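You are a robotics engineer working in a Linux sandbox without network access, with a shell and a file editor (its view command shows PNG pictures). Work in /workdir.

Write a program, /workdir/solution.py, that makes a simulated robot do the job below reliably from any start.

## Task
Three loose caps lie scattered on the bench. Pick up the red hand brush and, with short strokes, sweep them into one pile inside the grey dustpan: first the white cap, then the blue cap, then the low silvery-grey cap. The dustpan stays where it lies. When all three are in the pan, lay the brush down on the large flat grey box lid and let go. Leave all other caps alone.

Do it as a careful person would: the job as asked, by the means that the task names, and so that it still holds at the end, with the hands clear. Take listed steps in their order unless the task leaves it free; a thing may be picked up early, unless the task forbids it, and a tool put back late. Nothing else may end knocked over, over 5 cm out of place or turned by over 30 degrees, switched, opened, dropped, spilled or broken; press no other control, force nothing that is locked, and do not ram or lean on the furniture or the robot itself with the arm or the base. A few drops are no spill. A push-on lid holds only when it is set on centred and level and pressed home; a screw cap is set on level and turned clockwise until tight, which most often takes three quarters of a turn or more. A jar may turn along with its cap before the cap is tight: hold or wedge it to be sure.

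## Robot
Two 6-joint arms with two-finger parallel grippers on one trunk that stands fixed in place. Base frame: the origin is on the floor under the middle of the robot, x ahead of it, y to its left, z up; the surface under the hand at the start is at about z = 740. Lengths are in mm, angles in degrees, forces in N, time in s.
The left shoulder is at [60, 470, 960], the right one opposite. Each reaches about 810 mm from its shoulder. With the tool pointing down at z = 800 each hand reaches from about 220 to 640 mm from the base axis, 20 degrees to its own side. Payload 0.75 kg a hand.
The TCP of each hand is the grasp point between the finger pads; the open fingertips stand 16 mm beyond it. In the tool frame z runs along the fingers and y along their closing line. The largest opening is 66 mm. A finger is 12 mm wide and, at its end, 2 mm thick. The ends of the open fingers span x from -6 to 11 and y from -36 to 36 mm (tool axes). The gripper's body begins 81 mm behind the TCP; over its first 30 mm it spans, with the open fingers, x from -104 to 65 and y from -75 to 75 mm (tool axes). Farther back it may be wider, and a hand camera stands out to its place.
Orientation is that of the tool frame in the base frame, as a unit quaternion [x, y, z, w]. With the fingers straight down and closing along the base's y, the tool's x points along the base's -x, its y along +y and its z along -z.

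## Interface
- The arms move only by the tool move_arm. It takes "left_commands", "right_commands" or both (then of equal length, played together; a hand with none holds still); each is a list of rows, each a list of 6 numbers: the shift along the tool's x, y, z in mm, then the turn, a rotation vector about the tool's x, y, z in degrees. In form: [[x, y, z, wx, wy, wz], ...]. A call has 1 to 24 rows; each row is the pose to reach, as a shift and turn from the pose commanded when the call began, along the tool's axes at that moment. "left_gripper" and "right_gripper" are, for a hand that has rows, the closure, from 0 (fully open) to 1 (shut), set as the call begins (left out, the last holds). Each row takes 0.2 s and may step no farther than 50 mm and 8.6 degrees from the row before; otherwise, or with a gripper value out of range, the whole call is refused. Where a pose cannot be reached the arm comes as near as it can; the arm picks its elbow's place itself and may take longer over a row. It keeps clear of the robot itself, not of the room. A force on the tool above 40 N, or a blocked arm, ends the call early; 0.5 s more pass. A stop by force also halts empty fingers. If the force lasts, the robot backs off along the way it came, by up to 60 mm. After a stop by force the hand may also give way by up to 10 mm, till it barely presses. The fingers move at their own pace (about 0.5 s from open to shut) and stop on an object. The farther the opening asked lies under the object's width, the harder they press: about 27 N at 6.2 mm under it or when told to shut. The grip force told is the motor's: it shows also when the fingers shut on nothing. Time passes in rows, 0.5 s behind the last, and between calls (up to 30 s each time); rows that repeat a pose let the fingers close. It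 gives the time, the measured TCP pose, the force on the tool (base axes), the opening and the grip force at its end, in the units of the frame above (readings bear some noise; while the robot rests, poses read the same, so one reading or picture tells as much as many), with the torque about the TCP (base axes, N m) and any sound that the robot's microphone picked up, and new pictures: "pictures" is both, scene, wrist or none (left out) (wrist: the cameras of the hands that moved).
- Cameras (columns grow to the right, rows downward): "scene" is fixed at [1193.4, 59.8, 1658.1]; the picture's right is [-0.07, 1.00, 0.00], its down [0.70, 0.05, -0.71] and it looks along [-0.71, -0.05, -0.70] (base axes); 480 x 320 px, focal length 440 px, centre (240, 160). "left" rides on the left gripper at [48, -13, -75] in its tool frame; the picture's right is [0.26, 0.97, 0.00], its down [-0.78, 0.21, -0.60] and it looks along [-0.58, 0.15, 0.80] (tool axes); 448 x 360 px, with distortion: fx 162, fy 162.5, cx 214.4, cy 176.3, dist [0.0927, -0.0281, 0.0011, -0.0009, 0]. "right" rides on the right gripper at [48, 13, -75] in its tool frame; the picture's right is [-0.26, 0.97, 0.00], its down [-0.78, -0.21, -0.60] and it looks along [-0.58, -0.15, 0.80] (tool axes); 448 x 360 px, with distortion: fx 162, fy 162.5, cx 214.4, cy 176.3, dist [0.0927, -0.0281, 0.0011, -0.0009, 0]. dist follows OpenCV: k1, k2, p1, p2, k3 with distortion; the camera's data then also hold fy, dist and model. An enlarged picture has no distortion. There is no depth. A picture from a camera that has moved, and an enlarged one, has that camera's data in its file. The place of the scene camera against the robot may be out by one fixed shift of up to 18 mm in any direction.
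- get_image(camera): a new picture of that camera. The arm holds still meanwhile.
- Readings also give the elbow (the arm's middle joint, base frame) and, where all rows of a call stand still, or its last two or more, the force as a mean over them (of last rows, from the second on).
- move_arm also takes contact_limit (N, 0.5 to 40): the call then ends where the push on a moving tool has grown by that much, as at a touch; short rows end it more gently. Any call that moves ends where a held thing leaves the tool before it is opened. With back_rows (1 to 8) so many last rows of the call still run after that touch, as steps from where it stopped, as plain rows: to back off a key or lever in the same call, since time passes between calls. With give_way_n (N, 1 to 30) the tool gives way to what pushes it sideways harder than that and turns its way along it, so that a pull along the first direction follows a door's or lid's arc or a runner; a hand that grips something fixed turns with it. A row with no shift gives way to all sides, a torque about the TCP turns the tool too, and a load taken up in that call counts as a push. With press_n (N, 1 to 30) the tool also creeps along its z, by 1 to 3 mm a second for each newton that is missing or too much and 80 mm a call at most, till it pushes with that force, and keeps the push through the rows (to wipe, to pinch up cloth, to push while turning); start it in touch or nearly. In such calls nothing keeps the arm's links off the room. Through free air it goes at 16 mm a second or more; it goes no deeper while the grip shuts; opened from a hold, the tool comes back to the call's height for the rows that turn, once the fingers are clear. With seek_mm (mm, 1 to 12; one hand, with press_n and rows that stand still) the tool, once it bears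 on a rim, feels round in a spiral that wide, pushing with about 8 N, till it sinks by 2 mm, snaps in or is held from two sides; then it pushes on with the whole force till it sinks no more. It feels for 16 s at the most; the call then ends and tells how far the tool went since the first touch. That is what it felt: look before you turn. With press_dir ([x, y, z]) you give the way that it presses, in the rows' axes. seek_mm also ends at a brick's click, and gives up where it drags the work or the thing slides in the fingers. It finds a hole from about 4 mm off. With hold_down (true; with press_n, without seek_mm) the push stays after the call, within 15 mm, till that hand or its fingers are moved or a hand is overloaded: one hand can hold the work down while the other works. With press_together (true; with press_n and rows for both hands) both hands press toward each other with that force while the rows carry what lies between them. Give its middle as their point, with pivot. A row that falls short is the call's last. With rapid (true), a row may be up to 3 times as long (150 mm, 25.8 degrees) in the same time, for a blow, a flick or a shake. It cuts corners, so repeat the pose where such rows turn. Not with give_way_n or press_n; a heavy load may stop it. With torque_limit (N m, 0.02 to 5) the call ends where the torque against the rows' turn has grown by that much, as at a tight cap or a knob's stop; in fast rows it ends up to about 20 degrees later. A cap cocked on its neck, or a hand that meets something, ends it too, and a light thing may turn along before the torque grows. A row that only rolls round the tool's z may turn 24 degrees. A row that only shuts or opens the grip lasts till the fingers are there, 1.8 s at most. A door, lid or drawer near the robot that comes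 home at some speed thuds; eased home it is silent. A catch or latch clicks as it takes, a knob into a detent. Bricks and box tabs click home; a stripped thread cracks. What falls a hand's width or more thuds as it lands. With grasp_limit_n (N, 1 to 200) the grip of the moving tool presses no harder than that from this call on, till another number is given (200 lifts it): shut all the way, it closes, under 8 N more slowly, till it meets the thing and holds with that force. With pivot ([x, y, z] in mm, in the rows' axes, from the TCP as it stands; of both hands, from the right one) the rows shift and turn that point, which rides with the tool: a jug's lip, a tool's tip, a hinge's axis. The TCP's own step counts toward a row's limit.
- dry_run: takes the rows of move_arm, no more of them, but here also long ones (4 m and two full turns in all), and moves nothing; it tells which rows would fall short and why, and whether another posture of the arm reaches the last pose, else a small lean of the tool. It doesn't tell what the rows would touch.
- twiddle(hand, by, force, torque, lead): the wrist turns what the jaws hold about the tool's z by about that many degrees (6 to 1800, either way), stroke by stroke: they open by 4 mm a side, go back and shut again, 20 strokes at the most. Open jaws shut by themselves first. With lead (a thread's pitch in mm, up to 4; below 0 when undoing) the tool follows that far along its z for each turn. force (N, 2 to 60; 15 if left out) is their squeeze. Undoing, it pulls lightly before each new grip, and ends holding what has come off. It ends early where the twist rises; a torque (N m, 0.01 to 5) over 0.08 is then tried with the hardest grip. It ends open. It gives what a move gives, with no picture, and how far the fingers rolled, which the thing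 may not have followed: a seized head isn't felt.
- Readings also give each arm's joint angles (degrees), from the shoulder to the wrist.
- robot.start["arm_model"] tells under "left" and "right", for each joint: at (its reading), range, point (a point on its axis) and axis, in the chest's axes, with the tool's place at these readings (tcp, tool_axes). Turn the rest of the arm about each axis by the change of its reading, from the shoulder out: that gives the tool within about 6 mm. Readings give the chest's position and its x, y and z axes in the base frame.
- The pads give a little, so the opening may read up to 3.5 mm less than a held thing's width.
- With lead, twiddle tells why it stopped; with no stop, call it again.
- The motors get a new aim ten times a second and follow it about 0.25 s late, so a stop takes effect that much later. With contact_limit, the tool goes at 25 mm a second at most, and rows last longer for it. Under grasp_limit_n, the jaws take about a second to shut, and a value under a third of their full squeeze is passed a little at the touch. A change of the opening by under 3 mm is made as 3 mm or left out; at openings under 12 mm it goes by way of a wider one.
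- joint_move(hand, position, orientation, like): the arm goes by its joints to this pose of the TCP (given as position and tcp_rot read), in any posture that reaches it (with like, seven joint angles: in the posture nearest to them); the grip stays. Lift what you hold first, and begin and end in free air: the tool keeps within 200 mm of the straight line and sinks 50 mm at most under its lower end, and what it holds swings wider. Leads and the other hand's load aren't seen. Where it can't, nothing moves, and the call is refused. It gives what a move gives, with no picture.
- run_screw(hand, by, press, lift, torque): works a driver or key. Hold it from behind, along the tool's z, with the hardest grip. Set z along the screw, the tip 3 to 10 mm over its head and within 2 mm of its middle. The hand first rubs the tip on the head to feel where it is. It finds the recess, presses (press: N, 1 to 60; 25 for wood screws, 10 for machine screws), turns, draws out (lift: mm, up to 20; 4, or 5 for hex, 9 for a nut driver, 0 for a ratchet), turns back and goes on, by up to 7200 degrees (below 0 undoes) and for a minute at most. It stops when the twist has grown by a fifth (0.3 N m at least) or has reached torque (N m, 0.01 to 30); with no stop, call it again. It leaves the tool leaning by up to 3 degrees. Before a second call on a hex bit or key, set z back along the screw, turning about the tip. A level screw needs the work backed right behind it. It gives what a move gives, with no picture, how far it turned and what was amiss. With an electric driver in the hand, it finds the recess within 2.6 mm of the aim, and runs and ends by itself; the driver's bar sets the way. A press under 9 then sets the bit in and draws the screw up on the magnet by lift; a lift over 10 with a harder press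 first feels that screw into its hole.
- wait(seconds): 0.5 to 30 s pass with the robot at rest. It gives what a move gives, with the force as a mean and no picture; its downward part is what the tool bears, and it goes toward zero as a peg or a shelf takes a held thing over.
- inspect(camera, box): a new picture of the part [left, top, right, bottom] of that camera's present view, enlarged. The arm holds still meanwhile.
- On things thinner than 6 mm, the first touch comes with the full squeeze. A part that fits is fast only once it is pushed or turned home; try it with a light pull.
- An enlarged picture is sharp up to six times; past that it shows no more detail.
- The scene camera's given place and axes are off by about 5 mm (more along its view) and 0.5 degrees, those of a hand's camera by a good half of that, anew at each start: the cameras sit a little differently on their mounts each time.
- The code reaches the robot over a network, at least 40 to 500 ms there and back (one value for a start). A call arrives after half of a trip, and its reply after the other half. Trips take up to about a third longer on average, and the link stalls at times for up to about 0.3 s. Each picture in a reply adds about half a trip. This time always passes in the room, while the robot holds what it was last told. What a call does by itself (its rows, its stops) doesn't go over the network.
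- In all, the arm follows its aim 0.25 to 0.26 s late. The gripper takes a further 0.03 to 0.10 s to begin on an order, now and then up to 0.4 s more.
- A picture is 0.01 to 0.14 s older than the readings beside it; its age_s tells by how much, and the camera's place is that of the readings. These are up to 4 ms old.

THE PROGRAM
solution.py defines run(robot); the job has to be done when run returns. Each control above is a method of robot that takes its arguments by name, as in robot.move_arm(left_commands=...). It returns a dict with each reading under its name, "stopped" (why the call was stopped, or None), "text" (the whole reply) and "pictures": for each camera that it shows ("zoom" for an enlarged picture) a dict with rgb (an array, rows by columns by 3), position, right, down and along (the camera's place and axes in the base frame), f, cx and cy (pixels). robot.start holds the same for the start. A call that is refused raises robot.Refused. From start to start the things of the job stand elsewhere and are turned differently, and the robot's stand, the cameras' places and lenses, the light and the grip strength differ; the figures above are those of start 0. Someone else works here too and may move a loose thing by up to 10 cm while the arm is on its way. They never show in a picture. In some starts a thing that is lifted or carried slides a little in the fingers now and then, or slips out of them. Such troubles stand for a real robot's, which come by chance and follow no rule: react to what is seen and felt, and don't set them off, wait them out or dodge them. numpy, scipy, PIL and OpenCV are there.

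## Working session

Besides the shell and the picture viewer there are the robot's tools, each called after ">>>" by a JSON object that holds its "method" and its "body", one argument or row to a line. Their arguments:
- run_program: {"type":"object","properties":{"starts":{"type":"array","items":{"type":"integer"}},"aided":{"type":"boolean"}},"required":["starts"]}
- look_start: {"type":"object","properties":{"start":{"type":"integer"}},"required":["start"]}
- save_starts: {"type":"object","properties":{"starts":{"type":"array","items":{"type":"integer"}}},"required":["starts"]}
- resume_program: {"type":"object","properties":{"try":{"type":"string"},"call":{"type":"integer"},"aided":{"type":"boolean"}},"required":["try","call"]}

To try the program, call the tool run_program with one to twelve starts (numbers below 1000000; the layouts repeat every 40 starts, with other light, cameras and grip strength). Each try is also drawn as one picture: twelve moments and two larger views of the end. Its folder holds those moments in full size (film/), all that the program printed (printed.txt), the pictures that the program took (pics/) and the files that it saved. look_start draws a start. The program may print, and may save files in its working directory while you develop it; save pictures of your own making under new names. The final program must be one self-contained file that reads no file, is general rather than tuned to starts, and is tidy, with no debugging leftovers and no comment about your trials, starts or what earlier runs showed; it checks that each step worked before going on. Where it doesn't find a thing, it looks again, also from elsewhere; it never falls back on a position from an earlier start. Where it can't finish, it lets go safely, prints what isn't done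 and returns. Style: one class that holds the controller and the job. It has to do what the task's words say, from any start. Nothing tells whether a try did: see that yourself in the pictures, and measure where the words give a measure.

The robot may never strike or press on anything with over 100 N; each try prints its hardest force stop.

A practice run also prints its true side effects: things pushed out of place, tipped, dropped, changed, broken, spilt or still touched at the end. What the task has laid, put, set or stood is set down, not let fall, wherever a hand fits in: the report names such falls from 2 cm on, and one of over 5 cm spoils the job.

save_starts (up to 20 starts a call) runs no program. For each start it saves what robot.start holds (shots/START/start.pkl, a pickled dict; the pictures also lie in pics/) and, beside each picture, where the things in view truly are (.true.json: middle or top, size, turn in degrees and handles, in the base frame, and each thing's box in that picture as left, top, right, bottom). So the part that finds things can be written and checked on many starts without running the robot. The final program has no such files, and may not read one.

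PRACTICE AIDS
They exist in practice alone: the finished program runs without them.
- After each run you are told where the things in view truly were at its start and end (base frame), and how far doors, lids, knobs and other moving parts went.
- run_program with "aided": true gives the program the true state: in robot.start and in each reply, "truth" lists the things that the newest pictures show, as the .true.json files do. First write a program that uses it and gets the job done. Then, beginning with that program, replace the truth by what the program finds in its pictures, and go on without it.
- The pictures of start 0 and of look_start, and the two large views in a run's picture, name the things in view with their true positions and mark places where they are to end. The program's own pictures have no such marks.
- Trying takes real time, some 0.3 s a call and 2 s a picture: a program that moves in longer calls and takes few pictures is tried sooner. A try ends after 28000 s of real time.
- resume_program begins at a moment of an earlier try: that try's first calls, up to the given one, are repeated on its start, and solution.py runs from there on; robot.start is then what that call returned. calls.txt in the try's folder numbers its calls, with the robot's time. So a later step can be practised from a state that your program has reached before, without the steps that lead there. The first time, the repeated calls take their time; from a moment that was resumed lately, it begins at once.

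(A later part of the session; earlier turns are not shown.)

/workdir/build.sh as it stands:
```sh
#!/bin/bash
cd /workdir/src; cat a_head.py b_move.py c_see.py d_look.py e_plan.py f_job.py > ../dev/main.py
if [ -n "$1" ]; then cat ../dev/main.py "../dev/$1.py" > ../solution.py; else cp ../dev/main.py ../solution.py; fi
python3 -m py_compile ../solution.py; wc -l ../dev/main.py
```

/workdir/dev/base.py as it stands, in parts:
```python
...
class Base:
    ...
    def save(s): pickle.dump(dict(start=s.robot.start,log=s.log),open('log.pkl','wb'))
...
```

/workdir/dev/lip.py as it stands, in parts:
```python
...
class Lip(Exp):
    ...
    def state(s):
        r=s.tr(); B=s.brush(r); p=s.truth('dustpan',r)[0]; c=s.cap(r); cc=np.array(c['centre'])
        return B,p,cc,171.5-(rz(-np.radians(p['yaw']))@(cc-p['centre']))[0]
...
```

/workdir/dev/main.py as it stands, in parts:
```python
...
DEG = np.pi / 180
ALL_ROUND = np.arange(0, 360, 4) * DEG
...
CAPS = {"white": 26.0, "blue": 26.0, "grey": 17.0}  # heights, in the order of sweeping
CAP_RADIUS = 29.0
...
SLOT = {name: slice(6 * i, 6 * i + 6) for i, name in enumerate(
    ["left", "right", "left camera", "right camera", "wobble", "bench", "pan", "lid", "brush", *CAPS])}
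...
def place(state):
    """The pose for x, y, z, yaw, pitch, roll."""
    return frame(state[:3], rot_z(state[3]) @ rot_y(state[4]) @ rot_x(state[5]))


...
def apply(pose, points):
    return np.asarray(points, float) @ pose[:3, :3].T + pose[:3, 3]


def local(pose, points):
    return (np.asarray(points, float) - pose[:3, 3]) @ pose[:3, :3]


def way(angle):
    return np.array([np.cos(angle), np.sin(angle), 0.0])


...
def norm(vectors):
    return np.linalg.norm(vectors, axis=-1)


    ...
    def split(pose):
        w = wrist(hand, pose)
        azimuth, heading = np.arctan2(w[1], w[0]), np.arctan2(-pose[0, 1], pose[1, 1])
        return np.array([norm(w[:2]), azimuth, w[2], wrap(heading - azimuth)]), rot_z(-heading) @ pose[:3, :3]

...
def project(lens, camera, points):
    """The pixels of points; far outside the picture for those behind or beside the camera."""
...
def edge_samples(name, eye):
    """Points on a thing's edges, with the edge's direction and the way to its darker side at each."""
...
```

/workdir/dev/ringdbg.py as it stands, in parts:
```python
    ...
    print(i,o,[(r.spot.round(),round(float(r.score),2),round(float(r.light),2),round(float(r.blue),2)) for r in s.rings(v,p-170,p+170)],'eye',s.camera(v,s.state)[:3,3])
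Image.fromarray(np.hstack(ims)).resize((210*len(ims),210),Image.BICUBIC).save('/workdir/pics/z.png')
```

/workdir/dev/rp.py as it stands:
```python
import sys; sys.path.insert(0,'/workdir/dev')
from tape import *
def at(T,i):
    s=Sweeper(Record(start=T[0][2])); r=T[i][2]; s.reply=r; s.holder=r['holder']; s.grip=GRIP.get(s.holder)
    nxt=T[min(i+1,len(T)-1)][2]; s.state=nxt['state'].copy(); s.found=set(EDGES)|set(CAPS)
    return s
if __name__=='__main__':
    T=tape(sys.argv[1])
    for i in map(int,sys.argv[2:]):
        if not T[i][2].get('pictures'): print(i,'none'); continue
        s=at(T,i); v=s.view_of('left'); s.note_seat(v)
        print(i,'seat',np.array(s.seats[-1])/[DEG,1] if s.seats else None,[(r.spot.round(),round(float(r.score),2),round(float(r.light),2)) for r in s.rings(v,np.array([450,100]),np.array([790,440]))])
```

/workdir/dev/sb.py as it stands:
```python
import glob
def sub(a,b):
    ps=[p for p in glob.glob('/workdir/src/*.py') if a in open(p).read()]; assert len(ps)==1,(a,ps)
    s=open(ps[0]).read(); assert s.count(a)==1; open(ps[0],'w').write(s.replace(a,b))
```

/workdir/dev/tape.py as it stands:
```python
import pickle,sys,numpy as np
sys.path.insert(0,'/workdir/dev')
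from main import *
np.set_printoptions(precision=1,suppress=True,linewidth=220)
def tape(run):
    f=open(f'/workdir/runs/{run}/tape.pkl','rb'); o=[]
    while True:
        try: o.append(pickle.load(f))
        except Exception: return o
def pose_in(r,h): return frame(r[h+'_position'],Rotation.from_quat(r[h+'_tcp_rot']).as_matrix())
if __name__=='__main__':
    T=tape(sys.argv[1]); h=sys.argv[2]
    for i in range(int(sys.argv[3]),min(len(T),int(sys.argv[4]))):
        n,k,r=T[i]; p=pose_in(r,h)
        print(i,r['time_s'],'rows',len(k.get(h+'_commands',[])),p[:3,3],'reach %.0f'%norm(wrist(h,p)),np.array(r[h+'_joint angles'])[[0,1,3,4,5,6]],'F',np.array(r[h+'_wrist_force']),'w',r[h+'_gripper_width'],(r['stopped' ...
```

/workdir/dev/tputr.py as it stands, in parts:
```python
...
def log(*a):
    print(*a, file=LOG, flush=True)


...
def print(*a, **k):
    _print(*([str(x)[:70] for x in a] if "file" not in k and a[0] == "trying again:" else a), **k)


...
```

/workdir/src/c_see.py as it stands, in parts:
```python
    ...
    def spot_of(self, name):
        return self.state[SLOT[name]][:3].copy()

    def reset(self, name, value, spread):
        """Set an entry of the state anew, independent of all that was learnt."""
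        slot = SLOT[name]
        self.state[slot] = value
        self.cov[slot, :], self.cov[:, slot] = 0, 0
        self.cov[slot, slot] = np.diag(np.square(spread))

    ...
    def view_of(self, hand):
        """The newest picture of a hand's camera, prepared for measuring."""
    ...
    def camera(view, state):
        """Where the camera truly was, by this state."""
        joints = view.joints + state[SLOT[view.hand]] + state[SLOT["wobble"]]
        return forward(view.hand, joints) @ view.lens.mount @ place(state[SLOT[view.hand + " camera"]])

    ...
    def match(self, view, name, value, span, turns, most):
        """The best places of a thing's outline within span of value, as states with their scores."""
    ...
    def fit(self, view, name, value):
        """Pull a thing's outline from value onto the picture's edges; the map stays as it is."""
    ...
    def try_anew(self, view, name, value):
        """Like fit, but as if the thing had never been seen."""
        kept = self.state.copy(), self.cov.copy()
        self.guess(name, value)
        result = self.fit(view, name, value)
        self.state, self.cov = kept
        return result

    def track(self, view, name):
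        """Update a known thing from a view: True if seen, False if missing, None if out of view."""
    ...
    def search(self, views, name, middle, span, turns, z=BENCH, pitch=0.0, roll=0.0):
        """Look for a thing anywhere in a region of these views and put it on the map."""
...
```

```bash
cd /workdir; grep "next_stroke\|find_cap\|raised\|STOP\|put " runs/077_start519/log.txt | cut -c1-170; echo; grep "next_stroke\|find_cap\|raised\|STOP\|put " runs/077_start521/log.txt | cut -c1-170 | sed -n '10,62p'
```

```text
[25 74s] put brush[ 340 -140]/-90/r0/z0
[34 98s] find_cap white[600 109] pan[457 526]/-60 age 3 seat -1/-2 w 21.4
[34 98s] next_stroke white at [433.1 -82.3] dir 135 turn -165 L 105.0 hold [  1. 120.  25. -28.]  price 34.1
[37 112s] find_cap white[526 180] pan[457 526]/-60 age 4 seat -1/-0 w 21.4 OFF along -3 side 3
[37 112s] next_stroke white at [ 334.8 -111.2] dir 165 turn -135 L 120.0 hold [  1. 120.  25. -28.]  price 30.6
[40 123s] find_cap white[413 207] pan[457 526]/-60 age 5 seat -1/-0 w 21.4 OFF along -3 side 4
[40 123s] next_stroke white at [ 255.5 -196.9] dir 142 turn -158 L 90.0 hold [  1. 120.  25.   0.]  price 27.9
[43 134s] find_cap white[338 256] pan[457 526]/-60 age 6 seat -1/-0 w 21.4 OFF along -1 side 6
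[45 140s] find_cap white[340 258] pan[456 526]/-60 age 1 seat -1/-0 w 21.4
[45 140s] next_stroke white at [ 175.8 -233.6] dir 120 turn -180 L 120.0 hold [-1. 60.  6.  0.]  price 25.9
[49 157s] find_cap white[278 359] pan[458 526]/-60 age 0 seat -1/-2 w 21.4 OFF along -1 side 3
[49 157s] next_stroke white at [  55.2 -239. ] dir 90 turn 150 L 120.0 hold [ -0. 128.  28.   0.]  price 22.6
[54 180s] find_cap white[279 475] pan[460 524]/-60 age 0 seat -1/-0 w 21.4 OFF along -4 side -0
[54 180s] next_stroke white at [ -47.  -182.1] dir 37 turn 97 L 80.0 hold [ -1. 120.  25. -28.]  price 15.3
[58 194s] find_cap white[339 522] pan[460 524]/-61 age 0 seat -1/0 w 21.4 OFF along -3 side 1
[58 194s] next_stroke white at [ -57.7 -106.4] dir -16 turn 45 L 105.0 hold [  1. 116.  14.   0.] MOUNT gap 41 price 12.8
[62 211s] find_cap white[361 515] pan[462 525]/-60 age 0 seat -0/0 w 21.6 OFF along -2 side -1
[62 211s] next_stroke white at [-41.  -91.8] dir -15 turn 45 L 120.0 hold [  1. 116.   3. -14.] MOUNT gap 17 price 10.8
[66 223s] find_cap white[402 525] pan[462 525]/-60 age 0 seat -0/0 w 21.6 OFF along -3 side 21
[66 223s] next_stroke white at [-30.2 -52.2] dir -30 turn 30 L 100.0 hold [ -1.  25.   3. -14.] MOUNT gap 1 price 10.3
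[70 234s] find_cap white[408 524] pan[462 522]/-60 age 0 seat 0/0 w 21.6 OFF along -13 side 2
[70 234s] next_stroke white at [-28.9 -45.5] dir -45 turn 15 L 20.0 hold [ -1.  60.   3. -28.] MOUNT gap -0 price 10.6
[74 245s] find_cap white[409 525] pan[462 521]/-60 age 0 seat 0/0 w 21.6 OFF along -17 side 1
[74 245s] next_stroke white at [-29.9 -44.1] dir -15 turn 45 L 65.0 hold [ 1. 92.  6.  0.] MOUNT gap 1 price 10.6
[79 261s] find_cap white[434 532] pan[464 520]/-60 age 0 seat 1/0 w 21.6 OFF along -2 side 14
[79 261s] next_stroke white at [-26.2 -19.2] dir -37 turn 23 L 60.0 hold [ -1.  60.   3. -14.] MOUNT gap -3 price 10.9
[83 275s] find_cap white[453 536] pan[463 519]/-60 age 0 seat 1/0 w 21.6 OFF along -2 side 15
[83 275s] next_stroke white at [-19.6  -0. ] dir -75 turn -15 L 100.0 hold [ -1. 120.  25.   0.] MOUNT gap -10 price 10.9
[87 285s] find_cap white[446 526] pan[463 519]/-59 age 0 seat 0/2 w 21.6 OFF along 1 side -9
[87 285s] next_stroke white at [-14.8 -10.4] dir -44 turn 15 L 55.0 hold [ -1. 120.  25.   0.]  price 5.4
[90 295s] find_cap white[492 498] pan[363 463]/-60 age 0 seat 1/2 w 21.6 OFF along -3 side 12
[90 295s] next_stroke white at [ 34.4 129.3] stays
[91 301s] find_cap white[492 498] pan[363 463]/-60 age 0 seat 1/2 w 21.6
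[91 301s] next_stroke white at [ 34.5 128.5] stays
[92 306s] find_cap white[492 497] pan[363 463]/-60 age 0 seat 1/2 w 21.6
[92 306s] next_stroke white at [ 34.6 128.5] stays
[102 329s] put brush[500  60]/15/r0/z0

[45 135s] find_cap white[358 323] pan[502 456]/-44 age 0 seat -4/2 w 21.6 OFF along -5 side -3
[47 137s] next_stroke white at [ -11.8 -196.3] dir 114 turn 157 L 100.0 hold [-1. 25.  3. 28.]  price 10.5
[51 154s] find_cap white[313 402] pan[501 453]/-44 age 0 seat 1/2 w 21.6 OFF along -9 side 9
[51 154s] next_stroke white at [-100.9 -167.2] dir 24 turn 67 L 120.0 hold [ -1.  25.   3. -28.]  price 8.0
[55 171s] find_cap white[414 445] pan[501 452]/-44 age 0 seat 1/2 w 21.6 OFF along -11 side -2
[55 171s] next_stroke white at [-57.4 -66.1] dir 1 turn 45 L 15.0 hold [ 1. 92.  3.  0.]  price 6.9
[59 186s] find_cap white[429 440] pan[502 451]/-44 age 0 seat 2/2 w 21.6 OFF along -0 side -5
[59 186s] next_stroke white at [-45.1 -58.5] dir -29 turn 15 L 105.0 hold [ 1. 92.  3.  0.] MOUNT gap 17 price 5.9
[63 197s] find_cap white[449 421] pan[502 449]/-44 age 0 seat 1/2 w 21.6 OFF along -7 side -6
[63 197s] next_stroke white at [-19.4 -57. ] dir -6 turn 38 L 105.0 hold [  1. 116.   3.   0.]  price 3.7
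[66 208s] find_cap white[558 456] pan[503 448]/-44 age 0 seat 1/2 w 21.6 OFF along -1 side 47
[66 208s] next_stroke white at [34.3 43.9] dir -66 turn -22 L 120.0 hold [ -1. 120.  25.   0.]  price 2.7
[69 223s] find_cap white[633 352] pan[503 448]/-43 age 0 seat 1/2 w 21.6 OFF along 6 side 27
[69 223s] next_stroke white at [160.4  19.4] stays
[70 227s] find_cap blue[424 -21] pan[503 448]/-43 age 1 seat 2/4 w 21.6
[70 227s] next_stroke blue at [ 264.2 -396. ] dir 77 turn 120 L 100.0 hold [ 1. 60.  3.  0.]  price 17.3
[73 240s] find_cap blue[448  72] pan[503 448]/-43 age 2 seat 1/4 w 21.6 OFF along -4 side -3
[73 240s] next_stroke blue at [ 218.3 -311.2] dir 99 turn 142 L 120.0 hold [ 1. 25.  3.  0.]  price 15.6
[76 250s] find_cap blue[432 187] pan[503 448]/-43 age 3 seat -2/4 w 21.6 OFF along -4 side -2
[76 250s] next_stroke blue at [ 127.5 -238.5] dir 122 turn 165 L 110.0 hold [ 1. 60.  3. 14.]  price 13.4
[81 263s] find_cap blue[380 274] pan[505 447]/-43 age 0 seat -1/4 w 21.6 OFF along -9 side -1
[81 263s] next_stroke blue at [  26.1 -212.3] dir 115 turn 158 L 80.0 hold [-1. 25.  3.  0.]  price 11.5
[85 280s] find_cap blue[347 343] pan[503 446]/-43 age 0 seat -2/4 w 21.6 OFF along -3 side 1
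[85 280s] next_stroke blue at [ -44.8 -181.8] dir 107 turn 150 L 70.0 hold [-1. 25.  3. 28.]  price 9.8
[88 291s] find_cap blue[332 405] pan[503 446]/-43 age 0 seat -3/4 w 21.6 OFF along -6 side -4
[88 291s] next_stroke blue at [ -98.5 -146.6] dir 25 turn 68 L 120.0 hold [ -1.  25.   3. -28.]  price 7.6
[92 310s] find_cap blue[432 446] pan[504 445]/-43 age 0 seat -2/4 w 21.6 OFF along -12 side -5
[92 310s] next_stroke blue at [-54.  -48.6] dir -28 turn 15 L 85.0 hold [ 1. 92.  3.  0.] MOUNT gap 26 price 5.3
[96 326s] find_cap blue[438 448] pan[505 445]/-43 age 0 seat -2/4 w 21.6 OFF along -6 side 4
[96 326s] next_stroke blue at [-51.  -43.6] dir -35 turn 7 L 40.0 hold [-1. 60.  3.  0.] MOUNT gap 22 price 5.1
[100 336s] find_cap blue[461 427] pan[506 442]/-42 age 0 seat -1/4 w 21.6 OFF along -7 side -4
[100 336s] next_stroke blue at [-24.3 -41.2] dir -27 turn 15 L 45.0 hold [ 1. 92.  3.  0.] MOUNT gap -5 price 6.0
[105 354s] find_cap blue[472 425] pan[507 440]/-42 age 0 seat -1/4 w 21.6 OFF along -1 side 3
[105 354s] next_stroke blue at [-16.3 -35.1] dir -34 turn 7 L 120.0 hold [ -1.  25.   3. -14.]  price 2.9
[108 365s] find_cap blue[577 367] pan[507 440]/-42 age 0 seat -1/6 w 21.6 OFF along 0 side 12
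[108 365s] next_stroke blue at [101.2  -8. ] stays
[109 371s] find_cap grey[330 104] pan[507 439]/-42 age 1 seat -1/6 w 21.6
[109 371s] next_stroke grey at [  91.9 -367.9] dir 3 turn 45 L 65.0 hold [  1.  92.   3. -14.]  price 18.0
[112 384s] find_cap grey[389 108] pan[507 439]/-42 age 2 seat -1/6 w 21.6 OFF along -6 side 0
[112 384s] next_stroke grey at [ 133.3 -326.2] dir 93 turn 135 L 120.0 hold [ 1. 25.  3. 14.]  price 16.5
[115 397s] find_cap grey[380 215] pan[507 439]/-42 age 0 seat -2/6 w 21.6 OFF along -12 side 3
[115 397s] next_stroke grey at [  53.9 -252.2] dir 108 turn 150 L 110.0 hold [-1. 25.  3.  0.]  price 14.5
[119 414s] find_cap grey[352 322] pan[507 439]/-42 age 0 seat -2/6 w 21.6 OFF along -0 side -7
[119 414s] next_stroke grey at [ -37.7 -190.2] dir 108 turn 150 L 110.0 hold [-1. 25.  3. 28.]  price 12.3
[122 425s] find_cap grey[331 418] pan[507 439]/-42 age 1 seat -4/6 w 21.6 OFF along -12 side -10
[122 425s] next_stroke grey at [-117.  -132.6] dir 26 turn 68 L 120.0 hold [ -1.  25.   3. -28.]  price 10.1
[126 443s] find_cap grey[431 454] pan[509 440]/-42 age 0 seat -2/6 w 21.6 OFF along -14 side -11
[126 443s] next_stroke grey at [-66.8 -41.9] dir 26 turn 67 L 35.0 hold [ 1. 92.  3.  0.]  price 8.5
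[130 457s] find_cap grey[451 482] pan[510 439]/-42 age 0 seat -2/8 w 21.6 OFF along -5 side 17
[130 457s] next_stroke grey at [-72.  -7.] dir -19 turn 22 L 35.0 hold [ 1. 92.  3.  0.]  price 8.7
[133 468s] find_cap grey[482 471] pan[509 438]/-42 age 0 seat -2/6 w 21.6 OFF along -3 side -0
[133 468s] next_stroke grey at [-42.5   6.1] dir -34 turn 7 L 50.0 hold [-1. 60.  3.  0.] MOUNT gap 14 price 6.6
[137 478s] find_cap grey[494 456] pan[512 435]/-42 age 0 seat -2/8 w 21.6 OFF along -11 side -6
```

View /workdir/runs/077_start519/film.png

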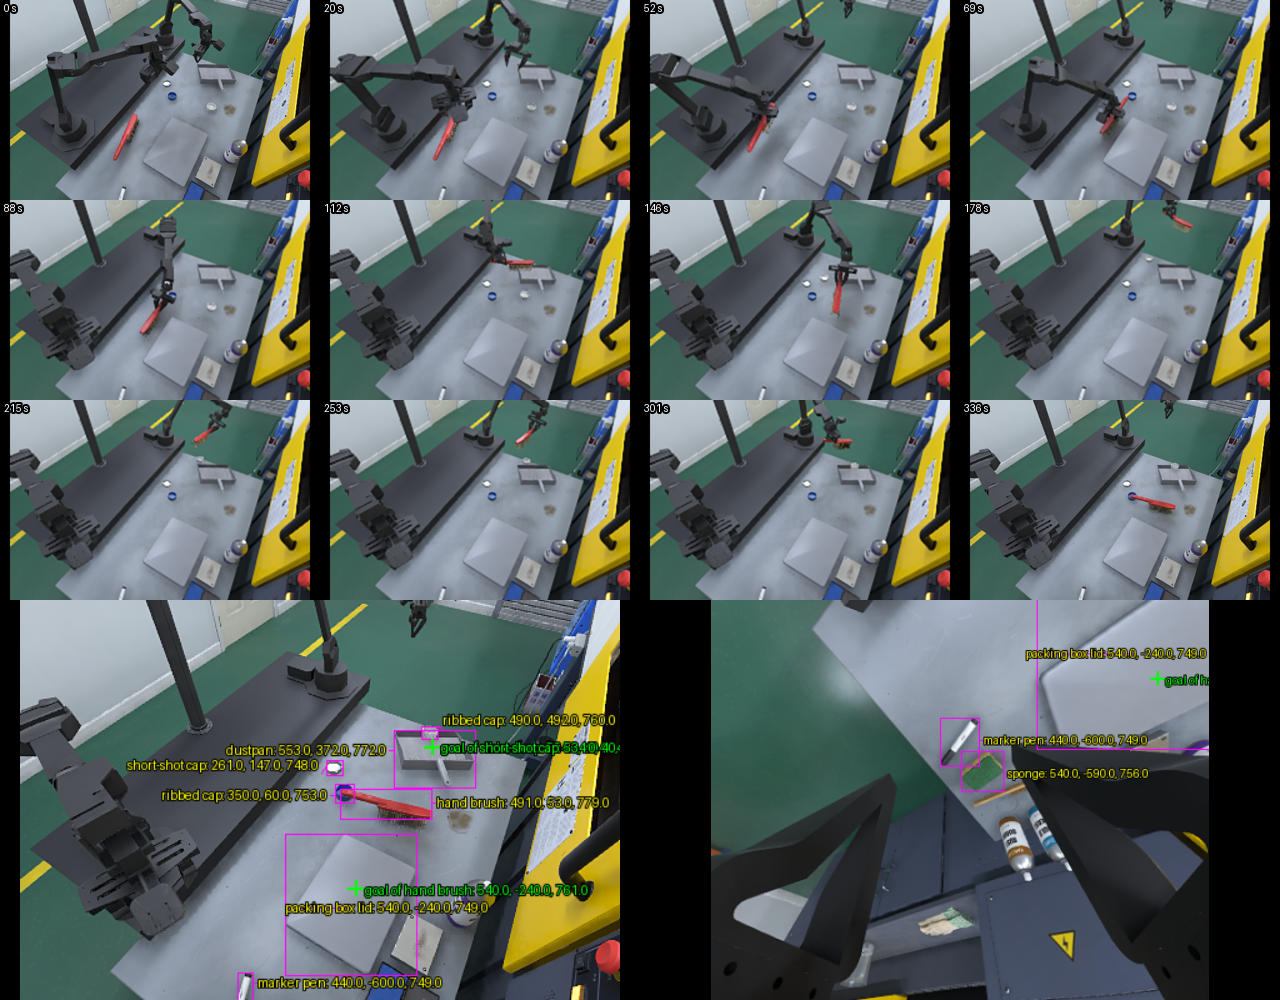

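```bash
cd /workdir; cat > dev/ov.py <<'E'
from rp import *
from PIL import Image, ImageDraw
T=tape(sys.argv[1]); name=sys.argv[2]; ims=[]
for i in map(int,sys.argv[3:]):
    s=at(T,i); v=s.view_of('left'); im=Image.fromarray(T[i][2]['pictures']['left']['rgb'][:200,:300]).resize((600,400),Image.BICUBIC); d=ImageDraw.Draw(im)
    after=s.state.copy()
    for st,col in ((T[i][2]['state'],'cyan'),(after,'yellow')):
        cam=s.camera(v,st); pose=place(st[SLOT[name]]); pts,_,_=edge_samples(name,local(pose,cam[:3,3]))
        for x,y in 2*project(v.lens,cam,apply(pose,pts))+0.5: d.ellipse([x-1,y-1,x+1,y+1],fill=col)
    d.text((4,385),str(i),fill='yellow'); ims.append(im)
out=Image.new('RGB',(1200,400*((len(ims)+1)//2)))
for k,im in enumerate(ims): out.paste(im,(600*(k%2),400*(k//2)))
out.save('/workdir/pics/z.png')
E
cd dev; python3 ov.py 077_start519 pan 87 90 91 92
```

```text
(no output)
```

View /workdir/pics/z.png

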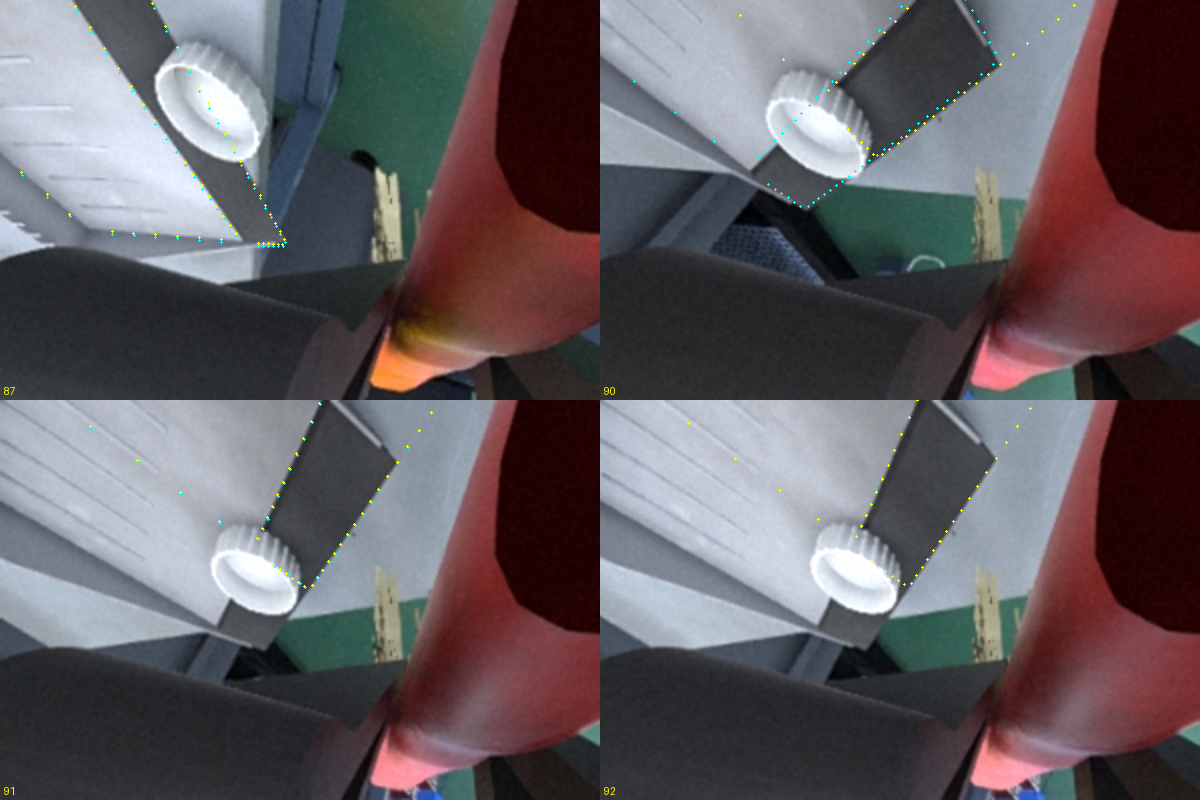

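```bash
cd /workdir; cat > dev/jumps.py <<'E'
import glob,re,numpy as np
for f in sorted(glob.glob('/workdir/runs/0[5-9]*/log.txt')):
    last={}
    for l in open(f):
        for name in ('pan','lid'):
            m=re.search(name+r'\[\s*(-?\d+)\s+(-?\d+)\]/(-?\d+)( e\[[^]]*\])?',l)
            if m:
                p=np.array([int(m[1]),int(m[2])])
                if name in last and np.hypot(*(p-last[name]))>18: print(f.split('/')[-2],l[:12].strip(),name,last[name],p,m[4])
                last[name]=p
E
python3 dev/jumps.py
```

```text
077_start519 [90 295s] fi pan [463 519] [363 463] None
```

```bash
cd /workdir/dev; python3 - <<'E'
from sb import sub
sub('''        (value, _), = self.match(view, name, value, (span, span), np.arange(-turns, turns + 1) * 3 * DEG, 1)
        result = self.fit(view, name, value)
        if name != "bench" and (not result.sure or result.surprise > 25):
            result = self.try_anew(view, name, value)
            result.sure &= result.score > 18
''','''        (moved, _), = self.match(view, name, value, (span, span), np.arange(-turns, turns + 1) * 3 * DEG, 1)
        result = self.fit(view, name, moved)
        if name != "bench" and (not result.sure or result.surprise > 25):
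            result, stayed = self.try_anew(view, name, moved), self.fit(view, name, value)
            result.sure &= result.score > 18
            if name == "pan" and stayed.sure and stayed.surprise < 25 and stayed.score > result.score - 8:
                result = stayed
''')
sub('''        view.seen = {name: self.track(view, name) for name in ("pan", "bench", "lid")}
''','''        bare = self.without_caps(view)
        view.seen = {name: self.track(bare, name) for name in ("pan", "bench", "lid")}
''')
sub('''    def note_seat(self, view):''','''    def without_caps(self, view):
        """The view, with the places where the map has caps left out."""
        camera, free = self.camera(view, self.state), view.free.copy()
        for name, height in CAPS.items():
            outline = [(CAP_RADIUS + 5) * way(a) + [0, 0, z] for a in ALL_ROUND[::6] for z in (0, height + 5)]
            pixels = project(view.lens, camera, self.spot_of(name) + outline)
            if local(camera, self.spot_of(name))[2] > 60:
                cv2.fillConvexPoly(free, cv2.convexHull(pixels.astype(np.int32)), 0)
        return Record(**{**vars(view), "free": free})

    def note_seat(self, view):''')
E
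cd ..; ./build.sh dbg; cd dev; cat > pantrack.py <<'E'
import glob,re
from rp import *
def prior(T,i):
    s=at(T,i); after=s.state.copy(); s.state=T[i][2]['state'].copy()
    s.cov[:24,:24]*=0.04; s.reset('pan',s.state[SLOT['pan']],[2,2,0.5,0.4*DEG,0,0]); return s,after
if __name__=='__main__':
  runs=sys.argv[1:]; stat={}
  for run in runs:
    T=tape(run); idx=[int(m[1]) for l in open(f'/workdir/runs/{run}/log.txt') if (m:=re.match(r'\[(\d+) \d+s\] look left',l))]
    for i in idx:
        res=[]
        for mask in (0,1):
            s,after=prior(T,i); v=s.view_of('left'); p0=s.spot_of('pan')
            r=s.track(s.without_caps(v) if mask else v,'pan'); res.append((r,s.spot_of('pan')-p0))
        key=(res[0][0],res[1][0]); stat[key]=stat.get(key,0)+1
        if max(norm(res[0][1]),norm(res[1][1]))>9 or norm(res[0][1]-res[1][1])>4: print(run,i,res)
  print(stat)
E
(OMP_NUM_THREADS=1 python3 pantrack.py 077_start519 077_start521 077_start515 077_start517 077_start524 & OMP_NUM_THREADS=1 python3 pantrack.py 076_start504 076_start510 076_start501 076_start509 077_start522; wait)
```

```text
1776 ../dev/main.py
{(None, None): 83, (True, True): 167}
{(None, None): 72, (True, True): 169, (False, False): 1}
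```

```bash
cd /workdir/dev; cat > t4.py <<'E'
from pantrack import *
T=tape('077_start519')
for i in (90,91):
  for mask in (0,1):
    s,_=prior(T,i); v=s.view_of('left'); v=s.without_caps(v) if mask else v; val=s.state[SLOT['pan']].copy()
    for mv,sc in s.match(v,'pan',val,(110,110),np.arange(-7,8)*3*DEG,3):
        r=s.try_anew(v,'pan',mv); print(i,mask,'match',mv[:2],round(float(sc),1),'fit',r.score,r.sure,r.visible)
    r=s.fit(v,'pan',val); print('   stayed',r.score,r.sure,r.visible,r.surprise)
E
OMP_NUM_THREADS=1 python3 t4.py;  grep "next_stroke\|find_cap\|raised\|STOP\|put " ../runs/077_start521/log.txt | cut -c1-170 | sed -n '62,90p'
```

```text
90 0 match [356.5 460.9] 7.1 fit 24.9 True 30
90 0 match [464.5 516.9] 5.8 fit 24.3 True 60
90 0 match [468.5 596.9] -1.6 fit -12.799999999999997 False 45
   stayed 21.6 True 59 0.44016056123535896
90 1 match [464.5 516.9] 11.4 fit 26.200000000000003 True 50
90 1 match [392.5 480.9] 5.0 fit 17.9 True 23
90 1 match [468.5 596.9] -1.6 fit -12.799999999999997 False 45
   stayed 22.8 True 50 0.45028880304701335
91 0 match [356.6 460.8] 14.2 fit 23.1 True 35
91 0 match [452.6 516.8] 3.6 fit 35.1 True 64
91 0 match [396.6 568.8] -4.7 fit -inf False 16
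   stayed 21.4 True 35 0.15992622009751958
91 1 match [364.6 464.8] 11.5 fit 17.8 True 28
91 1 match [464.6 512.8] 8.2 fit 32.7 True 48
91 1 match [404.6 572.8] -5.6 fit -inf False 16
   stayed 16.8 True 27 0.16666509041318572
[137 478s] find_cap grey[494 456] pan[512 435]/-42 age 0 seat -2/8 w 21.6 OFF along -11 side -6
[137 478s] next_stroke grey at [-27.1   3.9] dir -42 turn 0 L 20.0 hold [-1. 92.  3.  0.] MOUNT gap -2 price 7.4
[141 487s] find_cap grey[509 446] pan[513 435]/-42 age 0 seat -2/8 w 21.6 OFF along 3 side 2
[141 487s] next_stroke grey at [-10.7   5.5] dir -19 turn 22 L 110.0 hold [  1. 120.  25.  14.]  price 3.0
[145 502s] find_cap grey[583 478] pan[515 433]/-42 age 0 seat -2/8 w 21.6 OFF along -51 side 55
[145 502s] next_stroke grey at [20.6 78.7] dir -57 turn -15 L 95.0 hold [ -1. 120.  25. -28.]  price 6.9
[149 522s] find_cap grey[626 404] pan[515 434]/-42 age 0 seat -1/8 w 21.6 OFF along -9 side -4
[149 522s] next_stroke grey at [102.4  51.5] stays
[160 545s] put brush[400 -20]/0/r0/z0
[178 588s] put brush[ 633 -284]/-120/r0/z18
```

```bash
cd /workdir/dev; python3 - <<'E'
from sb import sub
sub('''        (moved, _), = self.match(view, name, value, (span, span), np.arange(-turns, turns + 1) * 3 * DEG, 1)
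        result = self.fit(view, name, moved)
        if name != "bench" and (not result.sure or result.surprise > 25):
            result, stayed = self.try_anew(view, name, moved), self.fit(view, name, value)
            result.sure &= result.score > 18
            if name == "pan" and stayed.sure and stayed.surprise < 25 and stayed.score > result.score - 8:
                result = stayed
''','''        turns, results = np.arange(-turns, turns + 1) * 3 * DEG, []
        for moved, _ in self.match(view, name, value, (span, span), turns, 2 if name == "pan" else 1):
            result = self.fit(view, name, moved)
            if name != "bench" and (not result.sure or result.surprise > 25):
                result = self.try_anew(view, name, moved)
                result.sure &= result.score > 18
                result.score -= 8  # a thing more likely stays where it is
            results.append(result)
        result = max(results, key=lambda result: (result.sure, result.score))
''')
E
cd ..; ./build.sh dbg; cd dev; (OMP_NUM_THREADS=1 python3 pantrack.py 077_start519 077_start521 077_start515 077_start517 077_start524 077_start512 077_start523 077_start516 & OMP_NUM_THREADS=1 python3 pantrack.py 076_start504 076_start510 076_start501 076_start509 077_start522 076_start503 076_start505 076_start506; wait)
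```

```text
1778 ../dev/main.py
077_start519 91 [(True, array([ 0.2, -0.1, -0. ])), (True, array([98.9, 56.1, -0. ]))]
077_start519 92 [(True, array([ 0. ,  0.1, -0. ])), (True, array([105.9,  61.3,  -0.1]))]
{(None, None): 112, (True, True): 249, (False, False): 3}
{(None, None): 105, (True, True): 271, (False, False): 1, (True, None): 2}
```

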